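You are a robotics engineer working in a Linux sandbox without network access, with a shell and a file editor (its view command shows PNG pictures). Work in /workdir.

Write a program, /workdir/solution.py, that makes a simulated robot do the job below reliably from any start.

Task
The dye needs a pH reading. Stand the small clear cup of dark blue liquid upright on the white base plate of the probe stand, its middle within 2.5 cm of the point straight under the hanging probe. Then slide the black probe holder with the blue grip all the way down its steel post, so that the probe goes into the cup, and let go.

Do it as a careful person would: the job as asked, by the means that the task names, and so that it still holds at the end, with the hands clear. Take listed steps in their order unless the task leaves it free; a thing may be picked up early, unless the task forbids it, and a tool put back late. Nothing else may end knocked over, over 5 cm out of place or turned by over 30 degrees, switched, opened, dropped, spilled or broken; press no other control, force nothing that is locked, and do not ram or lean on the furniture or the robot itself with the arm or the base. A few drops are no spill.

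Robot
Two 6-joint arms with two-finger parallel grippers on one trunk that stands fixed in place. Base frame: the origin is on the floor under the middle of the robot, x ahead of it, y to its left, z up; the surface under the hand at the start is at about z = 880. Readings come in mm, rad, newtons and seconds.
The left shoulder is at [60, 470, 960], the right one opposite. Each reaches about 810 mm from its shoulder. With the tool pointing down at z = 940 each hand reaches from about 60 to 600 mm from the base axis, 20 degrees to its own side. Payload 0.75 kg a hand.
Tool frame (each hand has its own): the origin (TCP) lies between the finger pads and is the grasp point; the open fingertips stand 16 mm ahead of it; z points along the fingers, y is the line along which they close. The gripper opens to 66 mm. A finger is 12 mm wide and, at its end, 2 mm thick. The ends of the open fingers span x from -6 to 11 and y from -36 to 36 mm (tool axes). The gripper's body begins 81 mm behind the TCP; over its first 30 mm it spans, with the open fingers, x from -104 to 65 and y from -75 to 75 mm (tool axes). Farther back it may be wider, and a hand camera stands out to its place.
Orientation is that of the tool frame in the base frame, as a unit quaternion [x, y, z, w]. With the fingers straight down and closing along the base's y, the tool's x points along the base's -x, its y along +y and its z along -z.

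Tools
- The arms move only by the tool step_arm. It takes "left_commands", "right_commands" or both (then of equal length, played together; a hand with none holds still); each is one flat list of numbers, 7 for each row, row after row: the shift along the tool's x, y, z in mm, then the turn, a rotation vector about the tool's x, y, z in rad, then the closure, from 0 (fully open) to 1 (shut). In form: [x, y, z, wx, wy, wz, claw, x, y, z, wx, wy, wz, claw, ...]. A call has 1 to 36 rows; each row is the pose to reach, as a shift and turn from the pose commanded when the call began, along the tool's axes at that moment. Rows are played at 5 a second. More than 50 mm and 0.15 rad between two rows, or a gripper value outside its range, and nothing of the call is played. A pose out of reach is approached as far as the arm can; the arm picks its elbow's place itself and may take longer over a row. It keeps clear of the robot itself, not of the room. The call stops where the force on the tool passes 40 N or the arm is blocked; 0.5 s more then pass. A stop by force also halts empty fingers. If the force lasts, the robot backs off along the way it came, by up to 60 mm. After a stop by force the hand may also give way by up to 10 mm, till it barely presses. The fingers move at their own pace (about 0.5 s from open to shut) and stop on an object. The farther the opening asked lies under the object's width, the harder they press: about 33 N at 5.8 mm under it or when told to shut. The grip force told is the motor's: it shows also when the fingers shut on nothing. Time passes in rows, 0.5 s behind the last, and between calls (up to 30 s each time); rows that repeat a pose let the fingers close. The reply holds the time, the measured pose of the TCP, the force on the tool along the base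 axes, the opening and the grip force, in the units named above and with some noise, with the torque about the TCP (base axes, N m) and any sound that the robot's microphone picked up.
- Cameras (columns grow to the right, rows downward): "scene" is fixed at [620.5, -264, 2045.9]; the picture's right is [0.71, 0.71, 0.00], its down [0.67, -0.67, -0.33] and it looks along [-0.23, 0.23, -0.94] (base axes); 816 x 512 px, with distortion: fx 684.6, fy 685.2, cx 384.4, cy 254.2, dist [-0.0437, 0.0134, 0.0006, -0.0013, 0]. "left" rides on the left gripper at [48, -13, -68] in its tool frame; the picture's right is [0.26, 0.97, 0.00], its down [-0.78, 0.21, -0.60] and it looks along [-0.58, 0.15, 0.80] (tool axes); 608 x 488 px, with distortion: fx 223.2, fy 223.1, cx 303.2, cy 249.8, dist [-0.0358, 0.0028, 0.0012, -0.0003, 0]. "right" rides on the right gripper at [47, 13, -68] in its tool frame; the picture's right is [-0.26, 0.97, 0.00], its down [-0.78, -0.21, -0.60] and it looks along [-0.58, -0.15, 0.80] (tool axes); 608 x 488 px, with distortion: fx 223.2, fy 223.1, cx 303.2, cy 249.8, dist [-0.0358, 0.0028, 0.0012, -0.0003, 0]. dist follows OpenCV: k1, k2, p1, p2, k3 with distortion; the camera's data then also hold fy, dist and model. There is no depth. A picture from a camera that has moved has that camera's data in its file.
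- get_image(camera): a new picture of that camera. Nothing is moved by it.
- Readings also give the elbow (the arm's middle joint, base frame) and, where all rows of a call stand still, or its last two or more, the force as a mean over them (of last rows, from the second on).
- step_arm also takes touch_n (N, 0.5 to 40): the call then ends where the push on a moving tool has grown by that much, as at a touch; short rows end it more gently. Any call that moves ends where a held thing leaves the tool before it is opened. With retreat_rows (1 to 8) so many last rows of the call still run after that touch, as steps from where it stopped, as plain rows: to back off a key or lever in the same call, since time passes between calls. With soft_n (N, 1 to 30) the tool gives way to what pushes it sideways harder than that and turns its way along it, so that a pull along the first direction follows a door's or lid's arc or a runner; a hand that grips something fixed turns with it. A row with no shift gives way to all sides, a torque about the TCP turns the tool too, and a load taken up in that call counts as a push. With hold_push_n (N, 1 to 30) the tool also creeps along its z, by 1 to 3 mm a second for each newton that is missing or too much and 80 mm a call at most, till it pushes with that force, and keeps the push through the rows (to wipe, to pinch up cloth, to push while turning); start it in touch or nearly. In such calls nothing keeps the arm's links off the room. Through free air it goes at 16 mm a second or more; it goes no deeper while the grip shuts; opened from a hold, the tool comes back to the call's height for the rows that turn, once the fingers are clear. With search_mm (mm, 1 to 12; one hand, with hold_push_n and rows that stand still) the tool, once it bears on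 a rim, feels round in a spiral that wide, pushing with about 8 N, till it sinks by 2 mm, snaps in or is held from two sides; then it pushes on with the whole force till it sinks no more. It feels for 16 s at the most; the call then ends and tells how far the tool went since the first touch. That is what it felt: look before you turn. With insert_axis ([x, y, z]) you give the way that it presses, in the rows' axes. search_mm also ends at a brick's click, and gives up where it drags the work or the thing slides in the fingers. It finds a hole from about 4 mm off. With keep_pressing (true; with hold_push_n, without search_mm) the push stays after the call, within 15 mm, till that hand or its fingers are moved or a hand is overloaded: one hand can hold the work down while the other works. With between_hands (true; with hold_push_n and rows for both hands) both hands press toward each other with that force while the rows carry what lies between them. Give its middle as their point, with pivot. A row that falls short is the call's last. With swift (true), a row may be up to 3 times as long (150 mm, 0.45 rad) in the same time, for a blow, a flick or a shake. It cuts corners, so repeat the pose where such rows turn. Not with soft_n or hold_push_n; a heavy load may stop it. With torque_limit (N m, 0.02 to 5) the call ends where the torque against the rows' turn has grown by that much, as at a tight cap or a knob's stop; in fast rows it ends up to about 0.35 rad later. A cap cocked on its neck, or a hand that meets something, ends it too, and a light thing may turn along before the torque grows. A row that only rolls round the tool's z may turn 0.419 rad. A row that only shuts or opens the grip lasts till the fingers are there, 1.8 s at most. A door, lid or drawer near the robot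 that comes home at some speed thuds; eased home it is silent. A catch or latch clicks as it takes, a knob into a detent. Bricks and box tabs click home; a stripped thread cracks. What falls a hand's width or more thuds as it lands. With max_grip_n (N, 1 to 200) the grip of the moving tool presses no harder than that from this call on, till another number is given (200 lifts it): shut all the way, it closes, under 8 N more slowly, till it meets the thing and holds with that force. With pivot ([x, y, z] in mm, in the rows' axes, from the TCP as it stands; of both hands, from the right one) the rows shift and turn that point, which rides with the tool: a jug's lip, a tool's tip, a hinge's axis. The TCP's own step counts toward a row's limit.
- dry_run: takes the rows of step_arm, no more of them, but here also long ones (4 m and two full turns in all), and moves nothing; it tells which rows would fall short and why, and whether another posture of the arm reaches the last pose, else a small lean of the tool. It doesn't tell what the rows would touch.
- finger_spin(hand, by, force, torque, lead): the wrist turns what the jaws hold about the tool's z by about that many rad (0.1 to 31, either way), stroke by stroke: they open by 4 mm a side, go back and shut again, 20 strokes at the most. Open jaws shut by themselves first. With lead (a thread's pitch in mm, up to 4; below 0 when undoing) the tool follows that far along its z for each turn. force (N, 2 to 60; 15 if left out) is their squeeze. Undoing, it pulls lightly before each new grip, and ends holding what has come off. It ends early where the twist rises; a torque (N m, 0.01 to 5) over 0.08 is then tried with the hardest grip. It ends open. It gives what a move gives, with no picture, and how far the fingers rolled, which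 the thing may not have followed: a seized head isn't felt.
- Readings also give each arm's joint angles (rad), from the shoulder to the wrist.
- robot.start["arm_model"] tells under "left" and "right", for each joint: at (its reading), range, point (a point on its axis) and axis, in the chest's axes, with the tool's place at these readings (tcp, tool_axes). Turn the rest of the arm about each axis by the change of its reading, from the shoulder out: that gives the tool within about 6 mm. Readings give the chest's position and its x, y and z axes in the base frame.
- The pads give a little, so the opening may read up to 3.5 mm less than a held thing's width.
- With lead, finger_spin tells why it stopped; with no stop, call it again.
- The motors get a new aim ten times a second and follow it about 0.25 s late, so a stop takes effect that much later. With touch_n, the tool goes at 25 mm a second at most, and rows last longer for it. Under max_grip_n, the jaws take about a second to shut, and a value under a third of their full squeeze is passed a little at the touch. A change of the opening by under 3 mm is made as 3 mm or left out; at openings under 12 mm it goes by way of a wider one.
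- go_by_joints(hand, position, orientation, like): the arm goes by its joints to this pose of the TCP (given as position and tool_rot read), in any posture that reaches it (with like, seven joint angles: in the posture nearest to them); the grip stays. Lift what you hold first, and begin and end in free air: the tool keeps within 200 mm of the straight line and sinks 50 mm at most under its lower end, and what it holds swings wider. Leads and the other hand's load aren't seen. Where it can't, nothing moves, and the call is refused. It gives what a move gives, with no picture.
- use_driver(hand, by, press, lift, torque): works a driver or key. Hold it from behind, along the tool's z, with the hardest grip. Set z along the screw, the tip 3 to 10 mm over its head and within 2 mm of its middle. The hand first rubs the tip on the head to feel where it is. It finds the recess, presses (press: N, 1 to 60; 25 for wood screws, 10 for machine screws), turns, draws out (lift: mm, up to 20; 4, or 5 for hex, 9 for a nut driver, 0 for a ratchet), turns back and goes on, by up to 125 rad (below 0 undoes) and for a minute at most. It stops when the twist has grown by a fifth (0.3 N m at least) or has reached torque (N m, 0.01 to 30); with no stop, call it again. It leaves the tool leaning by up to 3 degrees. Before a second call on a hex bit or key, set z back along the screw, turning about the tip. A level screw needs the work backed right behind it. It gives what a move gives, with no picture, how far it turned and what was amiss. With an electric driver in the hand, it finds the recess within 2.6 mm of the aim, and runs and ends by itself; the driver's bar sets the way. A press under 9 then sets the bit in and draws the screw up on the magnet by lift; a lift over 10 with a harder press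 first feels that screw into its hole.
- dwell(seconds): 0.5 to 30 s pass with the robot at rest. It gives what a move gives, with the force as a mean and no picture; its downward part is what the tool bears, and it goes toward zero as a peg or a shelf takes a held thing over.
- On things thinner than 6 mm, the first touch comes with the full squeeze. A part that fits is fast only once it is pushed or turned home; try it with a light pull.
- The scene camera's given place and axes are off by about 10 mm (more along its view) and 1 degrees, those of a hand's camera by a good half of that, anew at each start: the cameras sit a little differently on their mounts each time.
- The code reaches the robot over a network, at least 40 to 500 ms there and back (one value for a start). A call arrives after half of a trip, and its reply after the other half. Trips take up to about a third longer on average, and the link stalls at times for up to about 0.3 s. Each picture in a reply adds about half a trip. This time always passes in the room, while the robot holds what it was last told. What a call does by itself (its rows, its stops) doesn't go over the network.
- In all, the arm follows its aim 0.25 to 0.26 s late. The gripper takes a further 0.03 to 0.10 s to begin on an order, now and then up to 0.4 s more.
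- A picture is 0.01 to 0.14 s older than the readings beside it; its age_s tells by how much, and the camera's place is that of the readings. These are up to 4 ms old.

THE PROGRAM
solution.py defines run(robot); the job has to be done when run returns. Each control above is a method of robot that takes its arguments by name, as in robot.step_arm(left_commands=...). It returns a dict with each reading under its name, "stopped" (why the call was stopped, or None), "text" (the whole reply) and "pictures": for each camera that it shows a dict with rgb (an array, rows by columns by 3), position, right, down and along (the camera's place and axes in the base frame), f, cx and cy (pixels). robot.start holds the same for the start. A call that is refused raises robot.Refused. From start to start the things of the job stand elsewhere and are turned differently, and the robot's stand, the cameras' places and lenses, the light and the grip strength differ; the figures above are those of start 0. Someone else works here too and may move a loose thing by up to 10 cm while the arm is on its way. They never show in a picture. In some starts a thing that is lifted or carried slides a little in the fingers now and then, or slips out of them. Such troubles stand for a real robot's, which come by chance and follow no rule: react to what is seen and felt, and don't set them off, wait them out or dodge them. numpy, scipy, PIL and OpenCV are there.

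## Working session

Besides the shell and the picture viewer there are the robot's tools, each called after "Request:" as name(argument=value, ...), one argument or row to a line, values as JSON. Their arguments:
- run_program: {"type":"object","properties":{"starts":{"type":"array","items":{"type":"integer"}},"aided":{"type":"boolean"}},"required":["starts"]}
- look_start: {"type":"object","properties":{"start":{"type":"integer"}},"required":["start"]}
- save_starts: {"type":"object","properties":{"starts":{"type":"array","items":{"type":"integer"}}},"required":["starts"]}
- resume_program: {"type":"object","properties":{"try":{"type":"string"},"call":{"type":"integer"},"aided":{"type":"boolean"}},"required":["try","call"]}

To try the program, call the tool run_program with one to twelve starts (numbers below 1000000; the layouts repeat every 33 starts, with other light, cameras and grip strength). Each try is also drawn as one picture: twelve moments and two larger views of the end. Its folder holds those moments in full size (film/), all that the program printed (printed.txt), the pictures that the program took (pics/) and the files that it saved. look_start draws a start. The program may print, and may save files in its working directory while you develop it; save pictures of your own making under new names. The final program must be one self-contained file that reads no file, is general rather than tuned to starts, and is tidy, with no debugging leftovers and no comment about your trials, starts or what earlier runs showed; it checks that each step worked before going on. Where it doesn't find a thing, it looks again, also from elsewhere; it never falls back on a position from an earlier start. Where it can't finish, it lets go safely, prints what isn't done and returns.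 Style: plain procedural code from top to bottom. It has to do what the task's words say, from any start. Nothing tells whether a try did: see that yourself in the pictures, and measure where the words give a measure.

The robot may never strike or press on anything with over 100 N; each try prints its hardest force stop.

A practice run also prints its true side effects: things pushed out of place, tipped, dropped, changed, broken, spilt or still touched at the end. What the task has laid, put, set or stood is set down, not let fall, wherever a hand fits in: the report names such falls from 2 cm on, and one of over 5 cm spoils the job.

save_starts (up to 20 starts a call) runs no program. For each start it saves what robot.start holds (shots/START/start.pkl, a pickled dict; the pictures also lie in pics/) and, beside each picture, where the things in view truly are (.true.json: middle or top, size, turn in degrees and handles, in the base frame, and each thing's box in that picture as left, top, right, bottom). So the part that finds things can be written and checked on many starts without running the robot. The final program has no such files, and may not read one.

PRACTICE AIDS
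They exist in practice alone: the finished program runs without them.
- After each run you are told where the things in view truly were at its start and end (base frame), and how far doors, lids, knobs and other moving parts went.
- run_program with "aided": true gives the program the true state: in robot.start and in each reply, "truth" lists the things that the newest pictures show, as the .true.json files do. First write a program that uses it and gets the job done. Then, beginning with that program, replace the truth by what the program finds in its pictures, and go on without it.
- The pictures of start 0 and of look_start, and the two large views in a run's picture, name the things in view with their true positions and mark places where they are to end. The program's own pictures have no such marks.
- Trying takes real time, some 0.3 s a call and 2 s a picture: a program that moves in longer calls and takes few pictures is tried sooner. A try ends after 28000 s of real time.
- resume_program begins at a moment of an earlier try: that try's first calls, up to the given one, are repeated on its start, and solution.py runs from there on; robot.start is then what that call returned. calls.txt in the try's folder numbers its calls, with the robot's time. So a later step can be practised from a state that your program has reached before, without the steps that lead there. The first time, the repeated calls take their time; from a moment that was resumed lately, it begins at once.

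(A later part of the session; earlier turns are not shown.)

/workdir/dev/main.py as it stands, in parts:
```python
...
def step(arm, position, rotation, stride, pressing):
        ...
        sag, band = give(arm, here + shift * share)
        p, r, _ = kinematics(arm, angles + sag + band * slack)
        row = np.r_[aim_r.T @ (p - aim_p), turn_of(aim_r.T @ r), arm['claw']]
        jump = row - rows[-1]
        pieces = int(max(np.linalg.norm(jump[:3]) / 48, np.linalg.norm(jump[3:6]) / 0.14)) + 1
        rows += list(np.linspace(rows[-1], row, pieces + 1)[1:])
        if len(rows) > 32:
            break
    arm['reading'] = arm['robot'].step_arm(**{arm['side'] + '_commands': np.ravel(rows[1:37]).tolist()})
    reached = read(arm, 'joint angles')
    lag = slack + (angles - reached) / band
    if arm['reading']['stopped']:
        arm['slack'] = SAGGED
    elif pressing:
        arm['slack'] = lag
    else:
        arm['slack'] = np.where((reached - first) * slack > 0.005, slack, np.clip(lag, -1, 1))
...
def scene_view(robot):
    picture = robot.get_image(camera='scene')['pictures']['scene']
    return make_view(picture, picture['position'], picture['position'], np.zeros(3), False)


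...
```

Request:
run_program(
  starts=[66,68,70,71,76,88,92,94,98,59,61,65],
)

```text
start 66: the program ran to its end; ended at 126 s after 79 calls; force stops 0; side effects: none; picture: runs/029_start66/film.png
truly, at the start (base frame, mm): sample cup middle [587.0, 71.0, 923.0], turned 140.0 degrees; pH meter stand top [566.0, 220.0, 892.0], turned -90.0 degrees; pH electrode arm middle [614.0, 215.0, 1174.0], slid to 0.0 (shut 0.0, open 122.0); buffer cup middle [416.0, 332.0, 923.0], turned -90.0 degrees; buffer bottle cap middle [466.0, 760.0, 1043.0], turned -90.0 degrees; flower food jug middle [496.0, -220.0, 950.0], turned -90.0 degrees; buffer bottle middle [466.0, 760.0, 964.0], turned -90.0 degrees; pH meter calibrate button middle [642.0, 529.0, 959.0], slid to -0.0 (shut 0.0, open 4.0); pH meter power switch middle [642.0, 601.0, 963.0], turned to 0.0 degrees (shut 0.0, open 90.0)
truly, at the end (base frame, mm): sample cup middle [564.0, 218.0, 935.0], turned 164.0 degrees; pH meter stand top [566.0, 220.0, 892.0], turned -90.0 degrees; pH electrode arm middle [614.0, 215.0, 1052.0], slid to 122.0 (shut 0.0, open 122.0); buffer cup middle [416.0, 332.0, 923.0], turned -90.0 degrees; flower food jug middle [496.0, -220.0, 950.0], turned -90.0 degrees
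truly, parts that move: pH electrode arm slides from 0 (shut) to 122 (open) mm: 0 at the start, 0 to 122 on the way, 122 at the end; pH meter calibrate button slides from 0 (shut) to 4 (open) mm: -0 at the start, -0 to -0 on the way, -0 at the end; pH meter power switch turns from 0 (shut) to 90 (open) degrees: 0 at the start, 0 to 0 on the way, 0 at the end
Done: the cup stands under the probe and the holder is all the way down.

start 68: the program ran to its end; ended at 243 s after 154 calls; force stops 0; side effects: none; picture: runs/029_start68/film.png
truly, at the start (base frame, mm): sample cup middle [482.0, -63.0, 923.0], turned 39.0 degrees; pH meter stand top [566.0, 170.0, 892.0], turned -90.0 degrees; pH electrode arm middle [614.0, 165.0, 1174.0], slid to 0.0 (shut 0.0, open 122.0); buffer cup middle [483.0, 370.0, 923.0], turned -90.0 degrees; flower food jug middle [496.0, -270.0, 950.0], turned -90.0 degrees; buffer bottle middle [466.0, 710.0, 964.0], turned -90.0 degrees; pH meter calibrate button middle [642.0, 479.0, 959.0], slid to -0.0 (shut 0.0, open 4.0); pH meter power switch middle [642.0, 551.0, 963.0], turned to 0.0 degrees (shut 0.0, open 90.0)
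truly, at the end (base frame, mm): sample cup middle [562.0, 166.0, 935.0], turned 54.0 degrees; pH meter stand top [566.0, 170.0, 892.0], turned -90.0 degrees; pH electrode arm middle [614.0, 165.0, 1052.0], slid to 122.0 (shut 0.0, open 122.0); buffer cup middle [483.0, 370.0, 923.0], turned -90.0 degrees; flower food jug middle [496.0, -270.0, 950.0], turned -90.0 degrees
truly, parts that move: pH electrode arm slides from 0 (shut) to 122 (open) mm: 0 at the start, 0 to 122 on the way, 122 at the end; pH meter calibrate button slides from 0 (shut) to 4 (open) mm: -0 at the start, -0 to -0 on the way, -0 at the end; pH meter power switch turns from 0 (shut) to 90 (open) degrees: 0 at the start, 0 to 0 on the way, 0 at the end
Trouble: the cup has slid in the fingers.
Trouble: the cup slipped out of the fingers.
Done: the cup stands under the probe and the holder is all the way down.

start 70: the program ran to its end; ended at 304 s after 196 calls; force stops 0; side effects: none; picture: runs/029_start70/film.png
truly, at the start (base frame, mm): sample cup middle [426.0, -195.0, 923.0], turned -155.0 degrees; pH meter stand top [566.0, 120.0, 892.0], turned -90.0 degrees; pH electrode arm middle [614.0, 115.0, 1174.0], slid to 0.0 (shut 0.0, open 122.0); buffer bottle cap middle [466.0, 660.0, 1043.0], turned -90.0 degrees; buffer bottle middle [466.0, 660.0, 964.0], turned -90.0 degrees; flower food jug middle [496.0, -320.0, 950.0], turned -90.0 degrees; buffer cup middle [416.0, 193.0, 923.0], turned -90.0 degrees; pH meter power switch middle [642.0, 501.0, 963.0], turned to 0.0 degrees (shut 0.0, open 90.0); pH meter calibrate button middle [642.0, 429.0, 959.0], slid to -0.0 (shut 0.0, open 4.0)
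truly, at the end (base frame, mm): sample cup middle [567.0, 121.0, 935.0], turned -94.0 degrees; pH meter stand top [566.0, 120.0, 892.0], turned -90.0 degrees; pH electrode arm middle [614.0, 115.0, 1052.0], slid to 122.0 (shut 0.0, open 122.0); buffer cup middle [416.0, 193.0, 923.0], turned -90.0 degrees; flower food jug middle [496.0, -320.0, 950.0], turned -90.0 degrees
truly, parts that move: pH electrode arm slides from 0 (shut) to 122 (open) mm: 0 at the start, 0 to 122 on the way, 122 at the end; pH meter power switch turns from 0 (shut) to 90 (open) degrees: 0 at the start, 0 to 0 on the way, 0 at the end; pH meter calibrate button slides from 0 (shut) to 4 (open) mm: -0 at the start, -0 to -0 on the way, -0 at the end
Trouble: the cup has slid in the fingers.
Trouble: the cup slipped out of the fingers.
Done: the cup stands under the probe and the holder is all the way down.

start 71: the program ran to its end; ended at 178 s after 114 calls; force stops 0; side effects: none; picture: runs/029_start71/film.png
truly, at the start (base frame, mm): sample cup middle [568.0, -91.0, 923.0], turned 52.0 degrees; pH meter stand top [616.0, 220.0, 892.0], turned -90.0 degrees; pH electrode arm middle [664.0, 215.0, 1174.0], slid to 0.0 (shut 0.0, open 122.0); buffer cup middle [510.0, 420.0, 923.0], turned -90.0 degrees; buffer bottle cap middle [516.0, 760.0, 1043.0], turned -90.0 degrees; flower food jug middle [546.0, -220.0, 950.0], turned -90.0 degrees; buffer bottle middle [516.0, 760.0, 964.0], turned -90.0 degrees; pH meter calibrate button middle [692.0, 529.0, 959.0], slid to -0.0 (shut 0.0, open 4.0)
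truly, at the end (base frame, mm): sample cup middle [612.0, 216.0, 935.0], turned 91.0 degrees; pH meter stand top [616.0, 220.0, 892.0], turned -90.0 degrees; pH electrode arm middle [664.0, 215.0, 1052.0], slid to 122.0 (shut 0.0, open 122.0); buffer cup middle [510.0, 420.0, 923.0], turned -90.0 degrees; flower food jug middle [546.0, -220.0, 950.0], turned -90.0 degrees
truly, parts that move: pH electrode arm slides from 0 (shut) to 122 (open) mm: 0 at the start, 0 to 122 on the way, 122 at the end; pH meter calibrate button slides from 0 (shut) to 4 (open) mm: -0 at the start, -0 to -0 on the way, -0 at the end; pH meter power switch turns from 0 (shut) to 90 (open) degrees: 0 at the start, 0 to 0 on the way, 0 at the end
Done: the cup stands under the probe and the holder is all the way down.

start 76: the program ran to its end; ended at 170 s after 113 calls; force stops 0; side effects: none; picture: runs/029_start76/film.png
truly, at the start (base frame, mm): sample cup middle [595.0, -72.0, 923.0], turned 63.0 degrees; pH meter stand top [566.0, 120.0, 892.0], turned -90.0 degrees; pH electrode arm middle [614.0, 115.0, 1174.0], slid to 0.0 (shut 0.0, open 122.0); buffer bottle cap middle [466.0, 660.0, 1043.0], turned -90.0 degrees; buffer bottle middle [466.0, 660.0, 964.0], turned -90.0 degrees; flower food jug middle [496.0, -320.0, 950.0], turned -90.0 degrees; buffer cup middle [416.0, 242.0, 923.0], turned -90.0 degrees; pH meter power switch middle [642.0, 501.0, 963.0], turned to 0.0 degrees (shut 0.0, open 90.0); pH meter calibrate button middle [642.0, 429.0, 959.0], slid to -0.0 (shut 0.0, open 4.0)
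truly, at the end (base frame, mm): sample cup middle [568.0, 121.0, 935.0], turned 104.0 degrees; pH meter stand top [566.0, 120.0, 892.0], turned -90.0 degrees; pH electrode arm middle [614.0, 115.0, 1052.0], slid to 122.0 (shut 0.0, open 122.0); buffer cup middle [416.0, 242.0, 923.0], turned -90.0 degrees; flower food jug middle [496.0, -320.0, 950.0], turned -90.0 degrees
truly, parts that move: pH electrode arm slides from 0 (shut) to 122 (open) mm: 0 at the start, 0 to 122 on the way, 122 at the end; pH meter power switch turns from 0 (shut) to 90 (open) degrees: 0 at the start, 0 to 0 on the way, 0 at the end; pH meter calibrate button slides from 0 (shut) to 4 (open) mm: -0 at the start, -0 to -0 on the way, -0 at the end
Done: the cup stands under the probe and the holder is all the way down.

start 88: the program ran to its end; ended at 111 s after 81 calls; force stops 0; side effects: none; picture: runs/029_start88/film.png
truly, at the start (base frame, mm): sample cup middle [531.0, -19.0, 923.0], turned 105.0 degrees; pH meter stand top [616.0, 170.0, 892.0], turned -90.0 degrees; pH electrode arm middle [664.0, 165.0, 1174.0], slid to 0.0 (shut 0.0, open 122.0); buffer cup middle [466.0, 298.0, 923.0], turned -90.0 degrees; buffer bottle cap middle [516.0, 710.0, 1043.0], turned -90.0 degrees; flower food jug middle [546.0, -270.0, 950.0], turned -90.0 degrees; buffer bottle middle [516.0, 710.0, 964.0], turned -90.0 degrees; pH meter calibrate button middle [692.0, 479.0, 959.0], slid to -0.0 (shut 0.0, open 4.0); pH meter power switch middle [692.0, 551.0, 963.0], turned to 0.0 degrees (shut 0.0, open 90.0)
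truly, at the end (base frame, mm): sample cup middle [621.0, 178.0, 935.0], turned 139.0 degrees; pH meter stand top [616.0, 170.0, 892.0], turned -90.0 degrees; pH electrode arm middle [664.0, 165.0, 1052.0], slid to 122.0 (shut 0.0, open 122.0); buffer cup middle [466.0, 298.0, 923.0], turned -90.0 degrees; flower food jug middle [546.0, -270.0, 950.0], turned -90.0 degrees
truly, parts that move: pH electrode arm slides from 0 (shut) to 122 (open) mm: 0 at the start, 0 to 122 on the way, 122 at the end; pH meter calibrate button slides from 0 (shut) to 4 (open) mm: -0 at the start, -0 to -0 on the way, -0 at the end; pH meter power switch turns from 0 (shut) to 90 (open) degrees: 0 at the start, 0 to 0 on the way, 0 at the end
Done: the cup stands under the probe and the holder is all the way down.

start 92: the program ran to its end; ended at 214 s after 119 calls; force stops 0; side effects: none; picture: runs/029_start92/film.png
truly, at the start (base frame, mm): sample cup middle [581.0, -147.0, 923.0], turned 120.0 degrees; pH meter stand top [566.0, 170.0, 892.0], turned -90.0 degrees; pH electrode arm middle [614.0, 165.0, 1174.0], slid to 0.0 (shut 0.0, open 122.0); buffer bottle cap middle [466.0, 710.0, 1043.0], turned -90.0 degrees; buffer cup middle [484.0, 370.0, 923.0], turned -90.0 degrees; flower food jug middle [496.0, -270.0, 950.0], turned -90.0 degrees; buffer bottle middle [466.0, 710.0, 964.0], turned -90.0 degrees; pH meter calibrate button middle [642.0, 479.0, 959.0], slid to -0.0 (shut 0.0, open 4.0); pH meter power switch middle [642.0, 551.0, 963.0], turned to 0.0 degrees (shut 0.0, open 90.0)
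truly, at the end (base frame, mm): sample cup middle [569.0, 179.0, 935.0], turned 166.0 degrees; pH meter stand top [566.0, 170.0, 892.0], turned -90.0 degrees; pH electrode arm middle [614.0, 165.0, 1052.0], slid to 122.0 (shut 0.0, open 122.0); buffer cup middle [484.0, 370.0, 923.0], turned -90.0 degrees; flower food jug middle [496.0, -270.0, 950.0], turned -90.0 degrees
truly, parts that move: pH electrode arm slides from 0 (shut) to 122 (open) mm: 0 at the start, 0 to 122 on the way, 122 at the end; pH meter calibrate button slides from 0 (shut) to 4 (open) mm: -0 at the start, -0 to -0 on the way, -0 at the end; pH meter power switch turns from 0 (shut) to 90 (open) degrees: 0 at the start, 0 to 0 on the way, 0 at the end
Done: the cup stands under the probe and the holder is all the way down.

start 94: the program ran to its end; ended at 182 s after 114 calls; force stops 0; side effects: none; picture: runs/029_start94/film.png
truly, at the start (base frame, mm): sample cup middle [376.0, -196.0, 923.0], turned 116.0 degrees; pH meter stand top [566.0, 170.0, 892.0], turned -90.0 degrees; pH electrode arm middle [614.0, 165.0, 1174.0], slid to 0.0 (shut 0.0, open 122.0); flower food jug middle [496.0, -270.0, 950.0], turned -90.0 degrees; buffer bottle middle [466.0, 710.0, 964.0], turned -90.0 degrees; buffer cup middle [416.0, 198.0, 923.0], turned -90.0 degrees; pH meter calibrate button middle [642.0, 479.0, 959.0], slid to -0.0 (shut 0.0, open 4.0); pH meter power switch middle [642.0, 551.0, 963.0], turned to 0.0 degrees (shut 0.0, open 90.0)
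truly, at the end (base frame, mm): sample cup middle [565.0, 168.0, 935.0], turned 165.0 degrees; pH meter stand top [566.0, 170.0, 892.0], turned -90.0 degrees; pH electrode arm middle [614.0, 165.0, 1052.0], slid to 122.0 (shut 0.0, open 122.0); buffer cup middle [416.0, 198.0, 923.0], turned -90.0 degrees; flower food jug middle [496.0, -270.0, 950.0], turned -90.0 degrees
truly, parts that move: pH electrode arm slides from 0 (shut) to 122 (open) mm: 0 at the start, 0 to 122 on the way, 122 at the end; pH meter calibrate button slides from 0 (shut) to 4 (open) mm: -0 at the start, -0 to -0 on the way, -0 at the end; pH meter power switch turns from 0 (shut) to 90 (open) degrees: 0 at the start, 0 to 0 on the way, 0 at the end
Done: the cup stands under the probe and the holder is all the way down.

start 98: the program ran to its end; ended at 116 s after 77 calls; force stops 0; side effects: none; picture: runs/029_start98/film.png
truly, at the start (base frame, mm): sample cup middle [485.0, -41.0, 923.0], turned -75.0 degrees; pH meter stand top [616.0, 170.0, 892.0], turned -90.0 degrees; pH electrode arm middle [664.0, 165.0, 1174.0], slid to 0.0 (shut 0.0, open 122.0); buffer bottle middle [516.0, 710.0, 964.0], turned -90.0 degrees; flower food jug middle [546.0, -270.0, 950.0], turned -90.0 degrees; buffer cup middle [466.0, 225.0, 923.0], turned -90.0 degrees; pH meter calibrate button middle [692.0, 479.0, 959.0], slid to -0.0 (shut 0.0, open 4.0); pH meter power switch middle [692.0, 551.0, 963.0], turned to 0.0 degrees (shut 0.0, open 90.0)
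truly, at the end (base frame, mm): sample cup middle [617.0, 169.0, 935.0], turned -51.0 degrees; pH meter stand top [616.0, 170.0, 892.0], turned -90.0 degrees; pH electrode arm middle [664.0, 165.0, 1052.0], slid to 122.0 (shut 0.0, open 122.0); buffer cup middle [466.0, 225.0, 923.0], turned -90.0 degrees; flower food jug middle [546.0, -270.0, 950.0], turned -90.0 degrees
truly, parts that move: pH electrode arm slides from 0 (shut) to 122 (open) mm: 0 at the start, 0 to 122 on the way, 122 at the end; pH meter calibrate button slides from 0 (shut) to 4 (open) mm: -0 at the start, -0 to -0 on the way, -0 at the end; pH meter power switch turns from 0 (shut) to 90 (open) degrees: 0 at the start, 0 to 0 on the way, 0 at the end
Done: the cup stands under the probe and the holder is all the way down.

start 59: the program ran to its end; ended at 223 s after 151 calls; force stops 0; side effects: none; picture: runs/029_start59/film.png
truly, at the start (base frame, mm): sample cup middle [581.0, -147.0, 923.0], turned 120.0 degrees; pH meter stand top [566.0, 170.0, 892.0], turned -90.0 degrees; pH electrode arm middle [614.0, 165.0, 1174.0], slid to 0.0 (shut 0.0, open 122.0); buffer bottle cap middle [466.0, 710.0, 1043.0], turned -90.0 degrees; buffer cup middle [484.0, 370.0, 923.0], turned -90.0 degrees; flower food jug middle [496.0, -270.0, 950.0], turned -90.0 degrees; buffer bottle middle [466.0, 710.0, 964.0], turned -90.0 degrees; pH meter calibrate button middle [642.0, 479.0, 959.0], slid to -0.0 (shut 0.0, open 4.0); pH meter power switch middle [642.0, 551.0, 963.0], turned to 0.0 degrees (shut 0.0, open 90.0)
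truly, at the end (base frame, mm): sample cup middle [568.0, 170.0, 935.0], turned -171.0 degrees; pH meter stand top [566.0, 170.0, 892.0], turned -90.0 degrees; pH electrode arm middle [614.0, 165.0, 1052.0], slid to 122.0 (shut 0.0, open 122.0); buffer cup middle [484.0, 370.0, 923.0], turned -90.0 degrees; flower food jug middle [496.0, -270.0, 950.0], turned -90.0 degrees
truly, parts that move: pH electrode arm slides from 0 (shut) to 122 (open) mm: 0 at the start, 0 to 122 on the way, 122 at the end; pH meter calibrate button slides from 0 (shut) to 4 (open) mm: -0 at the start, -0 to -0 on the way, -0 at the end; pH meter power switch turns from 0 (shut) to 90 (open) degrees: 0 at the start, 0 to 0 on the way, 0 at the end
Trouble: the cup has slid in the fingers.
Trouble: the cup has slid in the fingers.
Done: the cup stands under the probe and the holder is all the way down.

start 61: the program ran to its end; ended at 161 s after 114 calls; force stops 0; side effects: none; picture: runs/029_start61/film.png
truly, at the start (base frame, mm): sample cup middle [376.0, -196.0, 923.0], turned 116.0 degrees; pH meter stand top [566.0, 170.0, 892.0], turned -90.0 degrees; pH electrode arm middle [614.0, 165.0, 1174.0], slid to 0.0 (shut 0.0, open 122.0); buffer bottle cap middle [466.0, 710.0, 1043.0], turned -90.0 degrees; flower food jug middle [496.0, -270.0, 950.0], turned -90.0 degrees; buffer bottle middle [466.0, 710.0, 964.0], turned -90.0 degrees; buffer cup middle [416.0, 198.0, 923.0], turned -90.0 degrees; pH meter calibrate button middle [642.0, 479.0, 959.0], slid to -0.0 (shut 0.0, open 4.0); pH meter power switch middle [642.0, 551.0, 963.0], turned to 0.0 degrees (shut 0.0, open 90.0)
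truly, at the end (base frame, mm): sample cup middle [568.0, 173.0, 935.0], turned 165.0 degrees; pH meter stand top [566.0, 170.0, 892.0], turned -90.0 degrees; pH electrode arm middle [614.0, 165.0, 1052.0], slid to 122.0 (shut 0.0, open 122.0); buffer cup middle [416.0, 198.0, 923.0], turned -90.0 degrees; flower food jug middle [496.0, -270.0, 950.0], turned -90.0 degrees
truly, parts that move: pH electrode arm slides from 0 (shut) to 122 (open) mm: 0 at the start, 0 to 122 on the way, 122 at the end; pH meter calibrate button slides from 0 (shut) to 4 (open) mm: -0 at the start, -0 to -0 on the way, -0 at the end; pH meter power switch turns from 0 (shut) to 90 (open) degrees: 0 at the start, 0 to 0 on the way, 0 at the end
Done: the cup stands under the probe and the holder is all the way down.

start 65: the program ran to its end; ended at 156 s after 118 calls; force stops 0; side effects: none; picture: runs/029_start65/film.png
truly, at the start (base frame, mm): sample cup middle [485.0, -41.0, 923.0], turned -75.0 degrees; pH meter stand top [616.0, 170.0, 892.0], turned -90.0 degrees; pH electrode arm middle [664.0, 165.0, 1174.0], slid to 0.0 (shut 0.0, open 122.0); buffer bottle cap middle [516.0, 710.0, 1043.0], turned -90.0 degrees; buffer bottle middle [516.0, 710.0, 964.0], turned -90.0 degrees; flower food jug middle [546.0, -270.0, 950.0], turned -90.0 degrees; buffer cup middle [466.0, 225.0, 923.0], turned -90.0 degrees; pH meter calibrate button middle [692.0, 479.0, 959.0], slid to -0.0 (shut 0.0, open 4.0); pH meter power switch middle [692.0, 551.0, 963.0], turned to 0.0 degrees (shut 0.0, open 90.0)
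truly, at the end (base frame, mm): sample cup middle [616.0, 167.0, 935.0], turned -48.0 degrees; pH meter stand top [616.0, 170.0, 892.0], turned -90.0 degrees; pH electrode arm middle [664.0, 165.0, 1052.0], slid to 122.0 (shut 0.0, open 122.0); buffer cup middle [466.0, 225.0, 923.0], turned -90.0 degrees; flower food jug middle [546.0, -270.0, 950.0], turned -90.0 degrees
truly, parts that move: pH electrode arm slides from 0 (shut) to 122 (open) mm: 0 at the start, 0 to 122 on the way, 122 at the end; pH meter calibrate button slides from 0 (shut) to 4 (open) mm: -0 at the start, -0 to -0 on the way, -0 at the end; pH meter power switch turns from 0 (shut) to 90 (open) degrees: 0 at the start, 0 to 0 on the way, 0 at the end
Trouble: the cup has slid in the fingers.
Done: the cup stands under the probe and the holder is all the way down.
```

View /workdir/runs/029_start70/film.png

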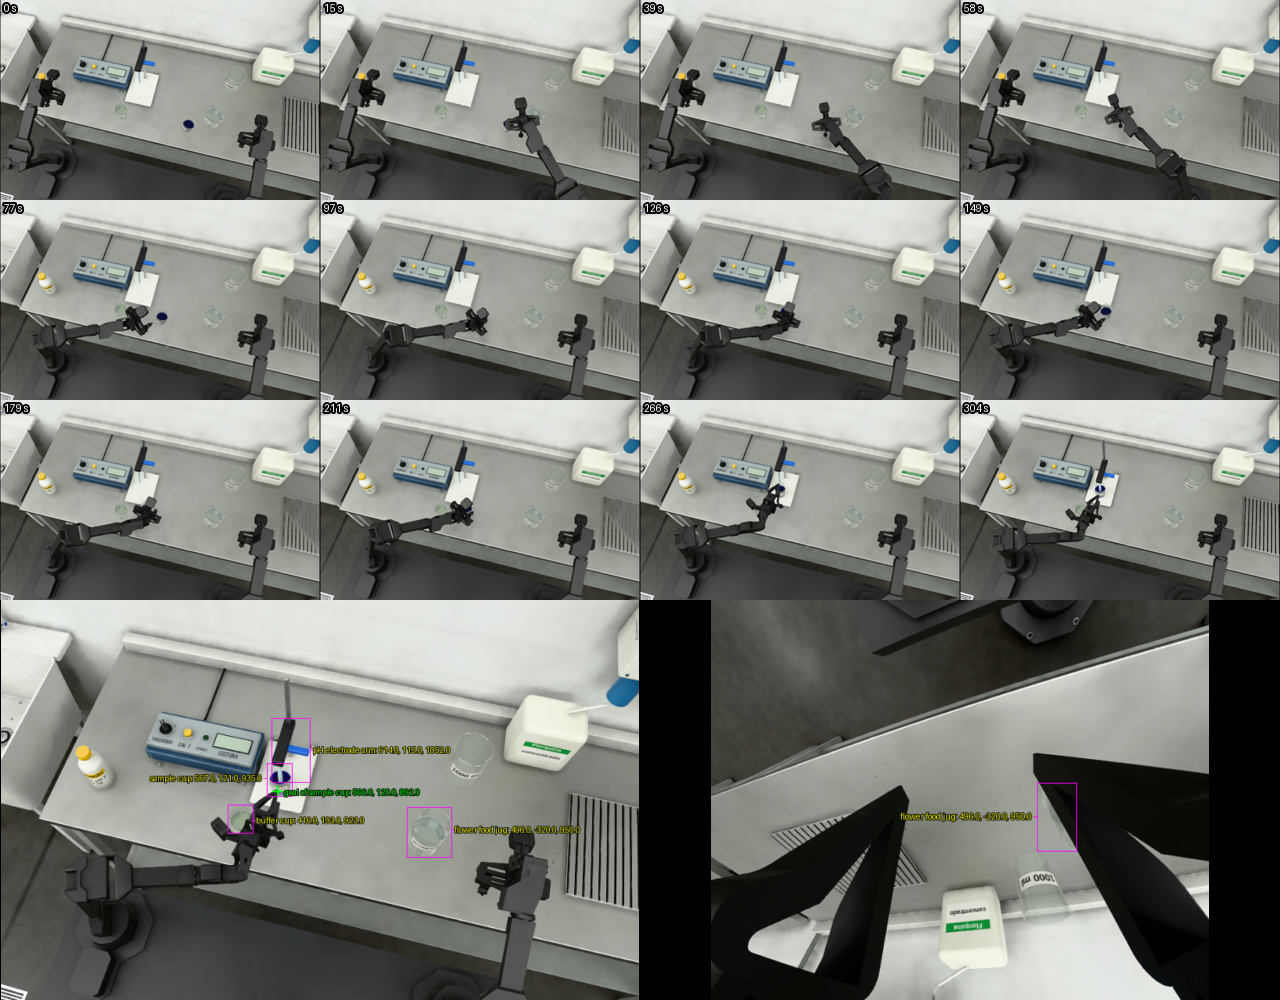

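Request:
run_program(
  starts=[2013,2047,2082,2116,2151,2185,2219,2253,2288,2322,2356,2390],
)

```text
start 2013: the program ran to its end; ended at 146 s after 79 calls; force stops 0; side effects: none; picture: runs/030_start2013/film.png
truly, at the start (base frame, mm): sample cup middle [587.0, 71.0, 923.0], turned 140.0 degrees; pH meter stand top [566.0, 220.0, 892.0], turned -90.0 degrees; pH electrode arm middle [614.0, 215.0, 1174.0], slid to 0.0 (shut 0.0, open 122.0); buffer cup middle [416.0, 332.0, 923.0], turned -90.0 degrees; buffer bottle cap middle [466.0, 760.0, 1043.0], turned -90.0 degrees; flower food jug middle [496.0, -220.0, 950.0], turned -90.0 degrees; buffer bottle middle [466.0, 760.0, 964.0], turned -90.0 degrees; pH meter calibrate button middle [642.0, 529.0, 959.0], slid to -0.0 (shut 0.0, open 4.0); pH meter power switch middle [642.0, 601.0, 963.0], turned to 0.0 degrees (shut 0.0, open 90.0)
truly, at the end (base frame, mm): sample cup middle [571.0, 213.0, 935.0], turned 152.0 degrees; pH electrode arm middle [614.0, 215.0, 1052.0], slid to 122.0 (shut 0.0, open 122.0); buffer cup middle [416.0, 332.0, 923.0], turned -90.0 degrees; flower food jug middle [496.0, -220.0, 950.0], turned -90.0 degrees
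truly, parts that move: pH electrode arm slides from 0 (shut) to 122 (open) mm: 0 at the start, 0 to 122 on the way, 122 at the end; pH meter calibrate button slides from 0 (shut) to 4 (open) mm: -0 at the start, -0 to -0 on the way, -0 at the end; pH meter power switch turns from 0 (shut) to 90 (open) degrees: 0 at the start, 0 to 0 on the way, 0 at the end
Done: the cup stands under the probe and the holder is all the way down.

start 2047: the program ran to its end; ended at 131 s after 78 calls; force stops 1, the hardest at 40 N; side effects: none; picture: runs/030_start2047/film.png
truly, at the start (base frame, mm): sample cup middle [408.0, 133.0, 923.0], turned -83.0 degrees; pH meter stand top [566.0, 170.0, 892.0], turned -90.0 degrees; pH electrode arm middle [614.0, 165.0, 1174.0], slid to 0.0 (shut 0.0, open 122.0); buffer cup middle [416.0, 413.0, 923.0], turned -90.0 degrees; buffer bottle cap middle [466.0, 710.0, 1043.0], turned -90.0 degrees; flower food jug middle [496.0, -270.0, 950.0], turned -90.0 degrees; buffer bottle middle [466.0, 710.0, 964.0], turned -90.0 degrees; pH meter calibrate button middle [642.0, 479.0, 959.0], slid to -0.0 (shut 0.0, open 4.0); pH meter power switch middle [642.0, 551.0, 963.0], turned to 0.0 degrees (shut 0.0, open 90.0)
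truly, at the end (base frame, mm): sample cup middle [572.0, 168.0, 935.0], turned -64.0 degrees; pH meter stand top [566.0, 170.0, 892.0], turned -90.0 degrees; pH electrode arm middle [614.0, 165.0, 1052.0], slid to 122.0 (shut 0.0, open 122.0); flower food jug middle [496.0, -270.0, 950.0], turned -90.0 degrees; buffer cup middle [416.0, 413.0, 923.0], turned -90.0 degrees
truly, parts that move: pH electrode arm slides from 0 (shut) to 122 (open) mm: 0 at the start, 0 to 122 on the way, 122 at the end; pH meter calibrate button slides from 0 (shut) to 4 (open) mm: -0 at the start, -0 to -0 on the way, -0 at the end; pH meter power switch turns from 0 (shut) to 90 (open) degrees: 0 at the start, 0 to 0 on the way, 0 at the end
Done: the cup stands under the probe and the holder is all the way down.

start 2082: the program ran to its end; ended at 173 s after 122 calls; force stops 0; side effects: none; picture: runs/030_start2082/film.png
truly, at the start (base frame, mm): sample cup middle [513.0, -34.0, 923.0], turned 71.0 degrees; pH meter stand top [566.0, 120.0, 892.0], turned -90.0 degrees; pH electrode arm middle [614.0, 115.0, 1174.0], slid to 0.0 (shut 0.0, open 122.0); buffer bottle cap middle [466.0, 660.0, 1043.0], turned -90.0 degrees; buffer bottle middle [466.0, 660.0, 964.0], turned -90.0 degrees; flower food jug middle [496.0, -320.0, 950.0], turned -90.0 degrees; buffer cup middle [504.0, 320.0, 923.0], turned -90.0 degrees; pH meter power switch middle [642.0, 501.0, 963.0], turned to 0.0 degrees (shut 0.0, open 90.0); pH meter calibrate button middle [642.0, 429.0, 959.0], slid to -0.0 (shut 0.0, open 4.0)
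truly, at the end (base frame, mm): sample cup middle [556.0, 119.0, 935.0], turned 86.0 degrees; pH electrode arm middle [614.0, 115.0, 1052.0], slid to 122.0 (shut 0.0, open 122.0); flower food jug middle [496.0, -320.0, 950.0], turned -90.0 degrees; buffer cup middle [504.0, 320.0, 923.0], turned -90.0 degrees
truly, parts that move: pH electrode arm slides from 0 (shut) to 122 (open) mm: 0 at the start, 0 to 122 on the way, 122 at the end; pH meter power switch turns from 0 (shut) to 90 (open) degrees: 0 at the start, 0 to 0 on the way, 0 at the end; pH meter calibrate button slides from 0 (shut) to 4 (open) mm: -0 at the start, -0 to -0 on the way, -0 at the end
Trouble: the cup has slid in the fingers.
Done: the cup stands under the probe and the holder is all the way down.

start 2116: the program ran to its end; ended at 175 s after 113 calls; force stops 0; side effects: none; picture: runs/030_start2116/film.png
truly, at the start (base frame, mm): sample cup middle [426.0, -195.0, 923.0], turned -155.0 degrees; pH meter stand top [566.0, 120.0, 892.0], turned -90.0 degrees; pH electrode arm middle [614.0, 115.0, 1174.0], slid to 0.0 (shut 0.0, open 122.0); buffer bottle cap middle [466.0, 660.0, 1043.0], turned -90.0 degrees; buffer bottle middle [466.0, 660.0, 964.0], turned -90.0 degrees; flower food jug middle [496.0, -320.0, 950.0], turned -90.0 degrees; buffer cup middle [416.0, 193.0, 923.0], turned -90.0 degrees; pH meter power switch middle [642.0, 501.0, 963.0], turned to 0.0 degrees (shut 0.0, open 90.0); pH meter calibrate button middle [642.0, 429.0, 959.0], slid to -0.0 (shut 0.0, open 4.0)
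truly, at the end (base frame, mm): sample cup middle [571.0, 120.0, 935.0], turned -110.0 degrees; pH meter stand top [566.0, 120.0, 892.0], turned -90.0 degrees; pH electrode arm middle [614.0, 115.0, 1052.0], slid to 122.0 (shut 0.0, open 122.0); buffer cup middle [416.0, 193.0, 923.0], turned -90.0 degrees; flower food jug middle [496.0, -320.0, 950.0], turned -90.0 degrees
truly, parts that move: pH electrode arm slides from 0 (shut) to 122 (open) mm: 0 at the start, 0 to 122 on the way, 122 at the end; pH meter power switch turns from 0 (shut) to 90 (open) degrees: 0 at the start, 0 to 0 on the way, 0 at the end; pH meter calibrate button slides from 0 (shut) to 4 (open) mm: -0 at the start, -0 to -0 on the way, -0 at the end
Done: the cup stands under the probe and the holder is all the way down.

start 2151: the program ran to its end; ended at 127 s after 76 calls; force stops 0; side effects: none; picture: runs/030_start2151/film.png
truly, at the start (base frame, mm): sample cup middle [425.0, -5.0, 923.0], turned 53.0 degrees; pH meter stand top [616.0, 220.0, 892.0], turned -90.0 degrees; pH electrode arm middle [664.0, 215.0, 1174.0], slid to 0.0 (shut 0.0, open 122.0); buffer cup middle [466.0, 298.0, 923.0], turned -90.0 degrees; buffer bottle cap middle [516.0, 760.0, 1043.0], turned -90.0 degrees; flower food jug middle [546.0, -220.0, 950.0], turned -90.0 degrees; buffer bottle middle [516.0, 760.0, 964.0], turned -90.0 degrees; pH meter calibrate button middle [692.0, 529.0, 959.0], slid to -0.0 (shut 0.0, open 4.0)
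truly, at the end (base frame, mm): sample cup middle [618.0, 217.0, 935.0], turned 82.0 degrees; pH meter stand top [616.0, 220.0, 892.0], turned -90.0 degrees; pH electrode arm middle [664.0, 215.0, 1052.0], slid to 122.0 (shut 0.0, open 122.0); buffer cup middle [466.0, 298.0, 923.0], turned -90.0 degrees; flower food jug middle [546.0, -220.0, 950.0], turned -90.0 degrees
truly, parts that move: pH electrode arm slides from 0 (shut) to 122 (open) mm: 0 at the start, 0 to 122 on the way, 122 at the end; pH meter calibrate button slides from 0 (shut) to 4 (open) mm: -0 at the start, -0 to -0 on the way, -0 at the end; pH meter power switch turns from 0 (shut) to 90 (open) degrees: 0 at the start, 0 to 0 on the way, 0 at the end
Done: the cup stands under the probe and the holder is all the way down.

start 2185: the program ran to its end; ended at 123 s after 79 calls; force stops 0; side effects: none; picture: runs/030_start2185/film.png
truly, at the start (base frame, mm): sample cup middle [399.0, -68.0, 923.0], turned -158.0 degrees; pH meter stand top [566.0, 170.0, 892.0], turned -90.0 degrees; pH electrode arm middle [614.0, 165.0, 1174.0], slid to 0.0 (shut 0.0, open 122.0); flower food jug middle [496.0, -270.0, 950.0], turned -90.0 degrees; buffer bottle middle [466.0, 710.0, 964.0], turned -90.0 degrees; buffer cup middle [416.0, 216.0, 923.0], turned -90.0 degrees; pH meter calibrate button middle [642.0, 479.0, 959.0], slid to -0.0 (shut 0.0, open 4.0); pH meter power switch middle [642.0, 551.0, 963.0], turned to 0.0 degrees (shut 0.0, open 90.0)
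truly, at the end (base frame, mm): sample cup middle [572.0, 169.0, 935.0], turned -128.0 degrees; pH meter stand top [566.0, 170.0, 892.0], turned -90.0 degrees; pH electrode arm middle [614.0, 165.0, 1052.0], slid to 122.0 (shut 0.0, open 122.0); buffer cup middle [416.0, 216.0, 923.0], turned -90.0 degrees; flower food jug middle [496.0, -270.0, 950.0], turned -90.0 degrees
truly, parts that move: pH electrode arm slides from 0 (shut) to 122 (open) mm: 0 at the start, 0 to 122 on the way, 122 at the end; pH meter calibrate button slides from 0 (shut) to 4 (open) mm: -0 at the start, -0 to -0 on the way, -0 at the end; pH meter power switch turns from 0 (shut) to 90 (open) degrees: 0 at the start, 0 to 0 on the way, 0 at the end
Done: the cup stands under the probe and the holder is all the way down.

start 2219: the program ran to its end; ended at 190 s after 115 calls; force stops 0; side effects: none; picture: runs/030_start2219/film.png
truly, at the start (base frame, mm): sample cup middle [489.0, 5.0, 923.0], turned -17.0 degrees; pH meter stand top [566.0, 170.0, 892.0], turned -90.0 degrees; pH electrode arm middle [614.0, 165.0, 1174.0], slid to 0.0 (shut 0.0, open 122.0); buffer bottle cap middle [466.0, 710.0, 1043.0], turned -90.0 degrees; buffer cup middle [416.0, 299.0, 923.0], turned -90.0 degrees; flower food jug middle [496.0, -270.0, 950.0], turned -90.0 degrees; buffer bottle middle [466.0, 710.0, 964.0], turned -90.0 degrees; pH meter calibrate button middle [642.0, 479.0, 959.0], slid to -0.0 (shut 0.0, open 4.0); pH meter power switch middle [642.0, 551.0, 963.0], turned to 0.0 degrees (shut 0.0, open 90.0)
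truly, at the end (base frame, mm): sample cup middle [566.0, 167.0, 935.0], turned -18.0 degrees; pH meter stand top [566.0, 170.0, 892.0], turned -90.0 degrees; pH electrode arm middle [614.0, 165.0, 1052.0], slid to 122.0 (shut 0.0, open 122.0); buffer cup middle [416.0, 299.0, 923.0], turned -90.0 degrees; flower food jug middle [496.0, -270.0, 950.0], turned -90.0 degrees
truly, parts that move: pH electrode arm slides from 0 (shut) to 122 (open) mm: 0 at the start, 0 to 122 on the way, 122 at the end; pH meter calibrate button slides from 0 (shut) to 4 (open) mm: -0 at the start, -0 to -0 on the way, -0 at the end; pH meter power switch turns from 0 (shut) to 90 (open) degrees: 0 at the start, 0 to 0 on the way, 0 at the end
Trouble: the cup has slid in the fingers.
Done: the cup stands under the probe and the holder is all the way down.

start 2253: the program ran to its end; ended at 169 s after 116 calls; force stops 0; side effects: none; picture: runs/030_start2253/film.png
truly, at the start (base frame, mm): sample cup middle [515.0, 45.0, 923.0], turned 93.0 degrees; pH meter stand top [566.0, 220.0, 892.0], turned -90.0 degrees; pH electrode arm middle [614.0, 215.0, 1174.0], slid to 0.0 (shut 0.0, open 122.0); buffer cup middle [532.0, 420.0, 923.0], turned -90.0 degrees; flower food jug middle [496.0, -220.0, 950.0], turned -90.0 degrees; buffer bottle middle [466.0, 760.0, 964.0], turned -90.0 degrees; pH meter calibrate button middle [642.0, 529.0, 959.0], slid to -0.0 (shut 0.0, open 4.0); pH meter power switch middle [642.0, 601.0, 963.0], turned to 0.0 degrees (shut 0.0, open 90.0)
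truly, at the end (base frame, mm): sample cup middle [569.0, 218.0, 935.0], turned 111.0 degrees; pH meter stand top [566.0, 220.0, 892.0], turned -90.0 degrees; pH electrode arm middle [614.0, 215.0, 1052.0], slid to 122.0 (shut 0.0, open 122.0); buffer cup middle [532.0, 420.0, 923.0], turned -90.0 degrees; flower food jug middle [496.0, -220.0, 950.0], turned -90.0 degrees
truly, parts that move: pH electrode arm slides from 0 (shut) to 122 (open) mm: 0 at the start, 0 to 122 on the way, 122 at the end; pH meter calibrate button slides from 0 (shut) to 4 (open) mm: -0 at the start, -0 to -0 on the way, -0 at the end; pH meter power switch turns from 0 (shut) to 90 (open) degrees: 0 at the start, 0 to 0 on the way, 0 at the end
Trouble: the cup has slid in the fingers.
Done: the cup stands under the probe and the holder is all the way down.

start 2288: the program ran to its end; ended at 194 s after 113 calls; force stops 0; side effects: none; picture: runs/030_start2288/film.png
truly, at the start (base frame, mm): sample cup middle [533.0, -70.0, 923.0], turned 51.0 degrees; pH meter stand top [566.0, 220.0, 892.0], turned -90.0 degrees; pH electrode arm middle [614.0, 215.0, 1174.0], slid to 0.0 (shut 0.0, open 122.0); buffer cup middle [508.0, 420.0, 923.0], turned -90.0 degrees; buffer bottle cap middle [466.0, 760.0, 1043.0], turned -90.0 degrees; flower food jug middle [496.0, -220.0, 950.0], turned -90.0 degrees; buffer bottle middle [466.0, 760.0, 964.0], turned -90.0 degrees; pH meter calibrate button middle [642.0, 529.0, 959.0], slid to -0.0 (shut 0.0, open 4.0); pH meter power switch middle [642.0, 601.0, 963.0], turned to 0.0 degrees (shut 0.0, open 90.0)
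truly, at the end (base frame, mm): sample cup middle [560.0, 214.0, 935.0], turned 74.0 degrees; pH meter stand top [566.0, 220.0, 892.0], turned -90.0 degrees; pH electrode arm middle [614.0, 215.0, 1052.0], slid to 122.0 (shut 0.0, open 122.0); buffer cup middle [508.0, 420.0, 923.0], turned -90.0 degrees; flower food jug middle [496.0, -220.0, 950.0], turned -90.0 degrees
truly, parts that move: pH electrode arm slides from 0 (shut) to 122 (open) mm: 0 at the start, 0 to 122 on the way, 122 at the end; pH meter calibrate button slides from 0 (shut) to 4 (open) mm: -0 at the start, -0 to -0 on the way, -0 at the end; pH meter power switch turns from 0 (shut) to 90 (open) degrees: 0 at the start, 0 to 0 on the way, 0 at the end
Trouble: the cup has slid in the fingers.
Done: the cup stands under the probe and the holder is all the way down.

start 2322: the program ran to its end; ended at 128 s after 79 calls; force stops 0; side effects: none; picture: runs/030_start2322/film.png
truly, at the start (base frame, mm): sample cup middle [516.0, -3.0, 923.0], turned -51.0 degrees; pH meter stand top [566.0, 220.0, 892.0], turned -90.0 degrees; pH electrode arm middle [614.0, 215.0, 1174.0], slid to 0.0 (shut 0.0, open 122.0); buffer cup middle [462.0, 420.0, 923.0], turned -90.0 degrees; buffer bottle cap middle [466.0, 760.0, 1043.0], turned -90.0 degrees; flower food jug middle [496.0, -220.0, 950.0], turned -90.0 degrees; buffer bottle middle [466.0, 760.0, 964.0], turned -90.0 degrees; pH meter calibrate button middle [642.0, 529.0, 959.0], slid to -0.0 (shut 0.0, open 4.0); pH meter power switch middle [642.0, 601.0, 963.0], turned to 0.0 degrees (shut 0.0, open 90.0)
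truly, at the end (base frame, mm): sample cup middle [574.0, 233.0, 935.0], turned -38.0 degrees; pH electrode arm middle [614.0, 215.0, 1052.0], slid to 122.0 (shut 0.0, open 122.0); buffer cup middle [462.0, 420.0, 923.0], turned -90.0 degrees; flower food jug middle [496.0, -220.0, 950.0], turned -90.0 degrees
truly, parts that move: pH electrode arm slides from 0 (shut) to 122 (open) mm: 0 at the start, 0 to 122 on the way, 122 at the end; pH meter calibrate button slides from 0 (shut) to 4 (open) mm: -0 at the start, -0 to -0 on the way, -0 at the end; pH meter power switch turns from 0 (shut) to 90 (open) degrees: 0 at the start, 0 to 0 on the way, 0 at the end
Done: the cup stands under the probe and the holder is all the way down.

start 2356: the program ran to its end; ended at 126 s after 78 calls; force stops 0; side effects: none; picture: runs/030_start2356/film.png
truly, at the start (base frame, mm): sample cup middle [458.0, -30.0, 923.0], turned 79.0 degrees; pH meter stand top [566.0, 120.0, 892.0], turned -90.0 degrees; pH electrode arm middle [614.0, 115.0, 1174.0], slid to 0.0 (shut 0.0, open 122.0); buffer bottle cap middle [466.0, 660.0, 1043.0], turned -90.0 degrees; buffer cup middle [333.0, 320.0, 923.0], turned -90.0 degrees; buffer bottle middle [466.0, 660.0, 964.0], turned -90.0 degrees; flower food jug middle [496.0, -320.0, 950.0], turned -90.0 degrees; pH meter power switch middle [642.0, 501.0, 963.0], turned to 0.0 degrees (shut 0.0, open 90.0); pH meter calibrate button middle [642.0, 429.0, 959.0], slid to -0.0 (shut 0.0, open 4.0)
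truly, at the end (base frame, mm): sample cup middle [568.0, 119.0, 935.0], turned 113.0 degrees; pH electrode arm middle [614.0, 115.0, 1052.0], slid to 122.0 (shut 0.0, open 122.0); flower food jug middle [496.0, -320.0, 950.0], turned -90.0 degrees; buffer cup middle [333.0, 320.0, 923.0], turned -90.0 degrees
truly, parts that move: pH electrode arm slides from 0 (shut) to 122 (open) mm: 0 at the start, 0 to 122 on the way, 122 at the end; pH meter power switch turns from 0 (shut) to 90 (open) degrees: 0 at the start, 0 to 0 on the way, 0 at the end; pH meter calibrate button slides from 0 (shut) to 4 (open) mm: -0 at the start, -0 to -0 on the way, -0 at the end
Done: the cup stands under the probe and the holder is all the way down.

start 2390: the program ran to its end; ended at 124 s after 77 calls; force stops 0; side effects: none; picture: runs/030_start2390/film.png
truly, at the start (base frame, mm): sample cup middle [444.0, -82.0, 923.0], turned -100.0 degrees; pH meter stand top [566.0, 220.0, 892.0], turned -90.0 degrees; pH electrode arm middle [614.0, 215.0, 1174.0], slid to 0.0 (shut 0.0, open 122.0); buffer cup middle [416.0, 354.0, 923.0], turned -90.0 degrees; buffer bottle cap middle [466.0, 760.0, 1043.0], turned -90.0 degrees; flower food jug middle [496.0, -220.0, 950.0], turned -90.0 degrees; buffer bottle middle [466.0, 760.0, 964.0], turned -90.0 degrees; pH meter calibrate button middle [642.0, 529.0, 959.0], slid to -0.0 (shut 0.0, open 4.0); pH meter power switch middle [642.0, 601.0, 963.0], turned to 0.0 degrees (shut 0.0, open 90.0)
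truly, at the end (base frame, mm): sample cup middle [567.0, 226.0, 935.0], turned -65.0 degrees; pH electrode arm middle [614.0, 215.0, 1052.0], slid to 122.0 (shut 0.0, open 122.0); buffer cup middle [416.0, 354.0, 923.0], turned -90.0 degrees; flower food jug middle [496.0, -220.0, 950.0], turned -90.0 degrees
truly, parts that move: pH electrode arm slides from 0 (shut) to 122 (open) mm: 0 at the start, 0 to 122 on the way, 122 at the end; pH meter calibrate button slides from 0 (shut) to 4 (open) mm: -0 at the start, -0 to -0 on the way, -0 at the end; pH meter power switch turns from 0 (shut) to 90 (open) degrees: 0 at the start, 0 to 0 on the way, 0 at the end
Done: the cup stands under the probe and the holder is all the way down.
```

```bash
cd /workdir && cat runs/030_start2047/calls.txt | cut -c1-200 | awk '{printf "%s | ", $0} END {print ""}' | sed 's/step_arm/S/g; s/get_image/I/g; s/dwell/d/g' | cut -c1-1800; cmp solution.py dev/main.py && cmp solution.py runs/030_start2047/solution.py && echo same
```

```text
1 0.2 s I | 2 12.6 s I | 3 18.9 s S | 4 20.2 s d | 5 20.4 s I | 6 23.4 s S | 7 24.7 s d | 8 24.9 s I | 9 27.8 s S | 10 29.0 s d | 11 29.4 s I | 12 31.1 s S | 13 32.4 s d | 14 32.6 s I | 15 34.7 s S | 16 36.3 s S | 17 37.6 s d | 18 37.8 s I | 19 39.6 s S | 20 41.0 s S | 21 42.5 s S | 22 43.5 s S | 23 47.0 s S | 24 48.4 s S | 25 49.7 s S | 26 51.3 s S | 27 52.6 s d | 28 52.9 s I | 29 55.9 s S | 30 57.1 s d | 31 57.4 s I | 32 59.5 s S | 33 60.8 s d | 34 61.1 s I | 35 64.0 s S | 36 65.3 s d | 37 65.5 s I | 38 69.8 s S | 39 71.0 s d | 40 71.3 s I | 41 73.0 s S | 42 74.1 s S | 43 75.5 s S | 44 76.7 s S | 45 78.1 s S | 46 79.7 s S | 47 81.5 s S | 48 82.7 s S | 49 83.9 s S | 50 85.1 s S | 51 87.1 s S | 52 88.7 s S | 53 90.0 s S | 54 91.2 s d | 55 91.5 s I |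 56 94.1 s S | 57 97.6 s go_by_joints | 58 98.9 s d | 59 99.2 s I | 60 101.8 s S | 61 103.0 s d | 62 103.3 s I | 63 105.7 s S | 64 109.1 s S | 65 110.4 s S | 66 112.8 s S | 67 115.1 s S | 68 117.1 s S | 69 118.3 s S | 70 119.5 s S | 71 121.0 s S | 72 122.0 s S | 73 123.5 s S | 74 126.1 s S | 75 127.5 s S | 76 128.8 s d | 77 129.1 s I | 78 131.3 s S | 
same
```

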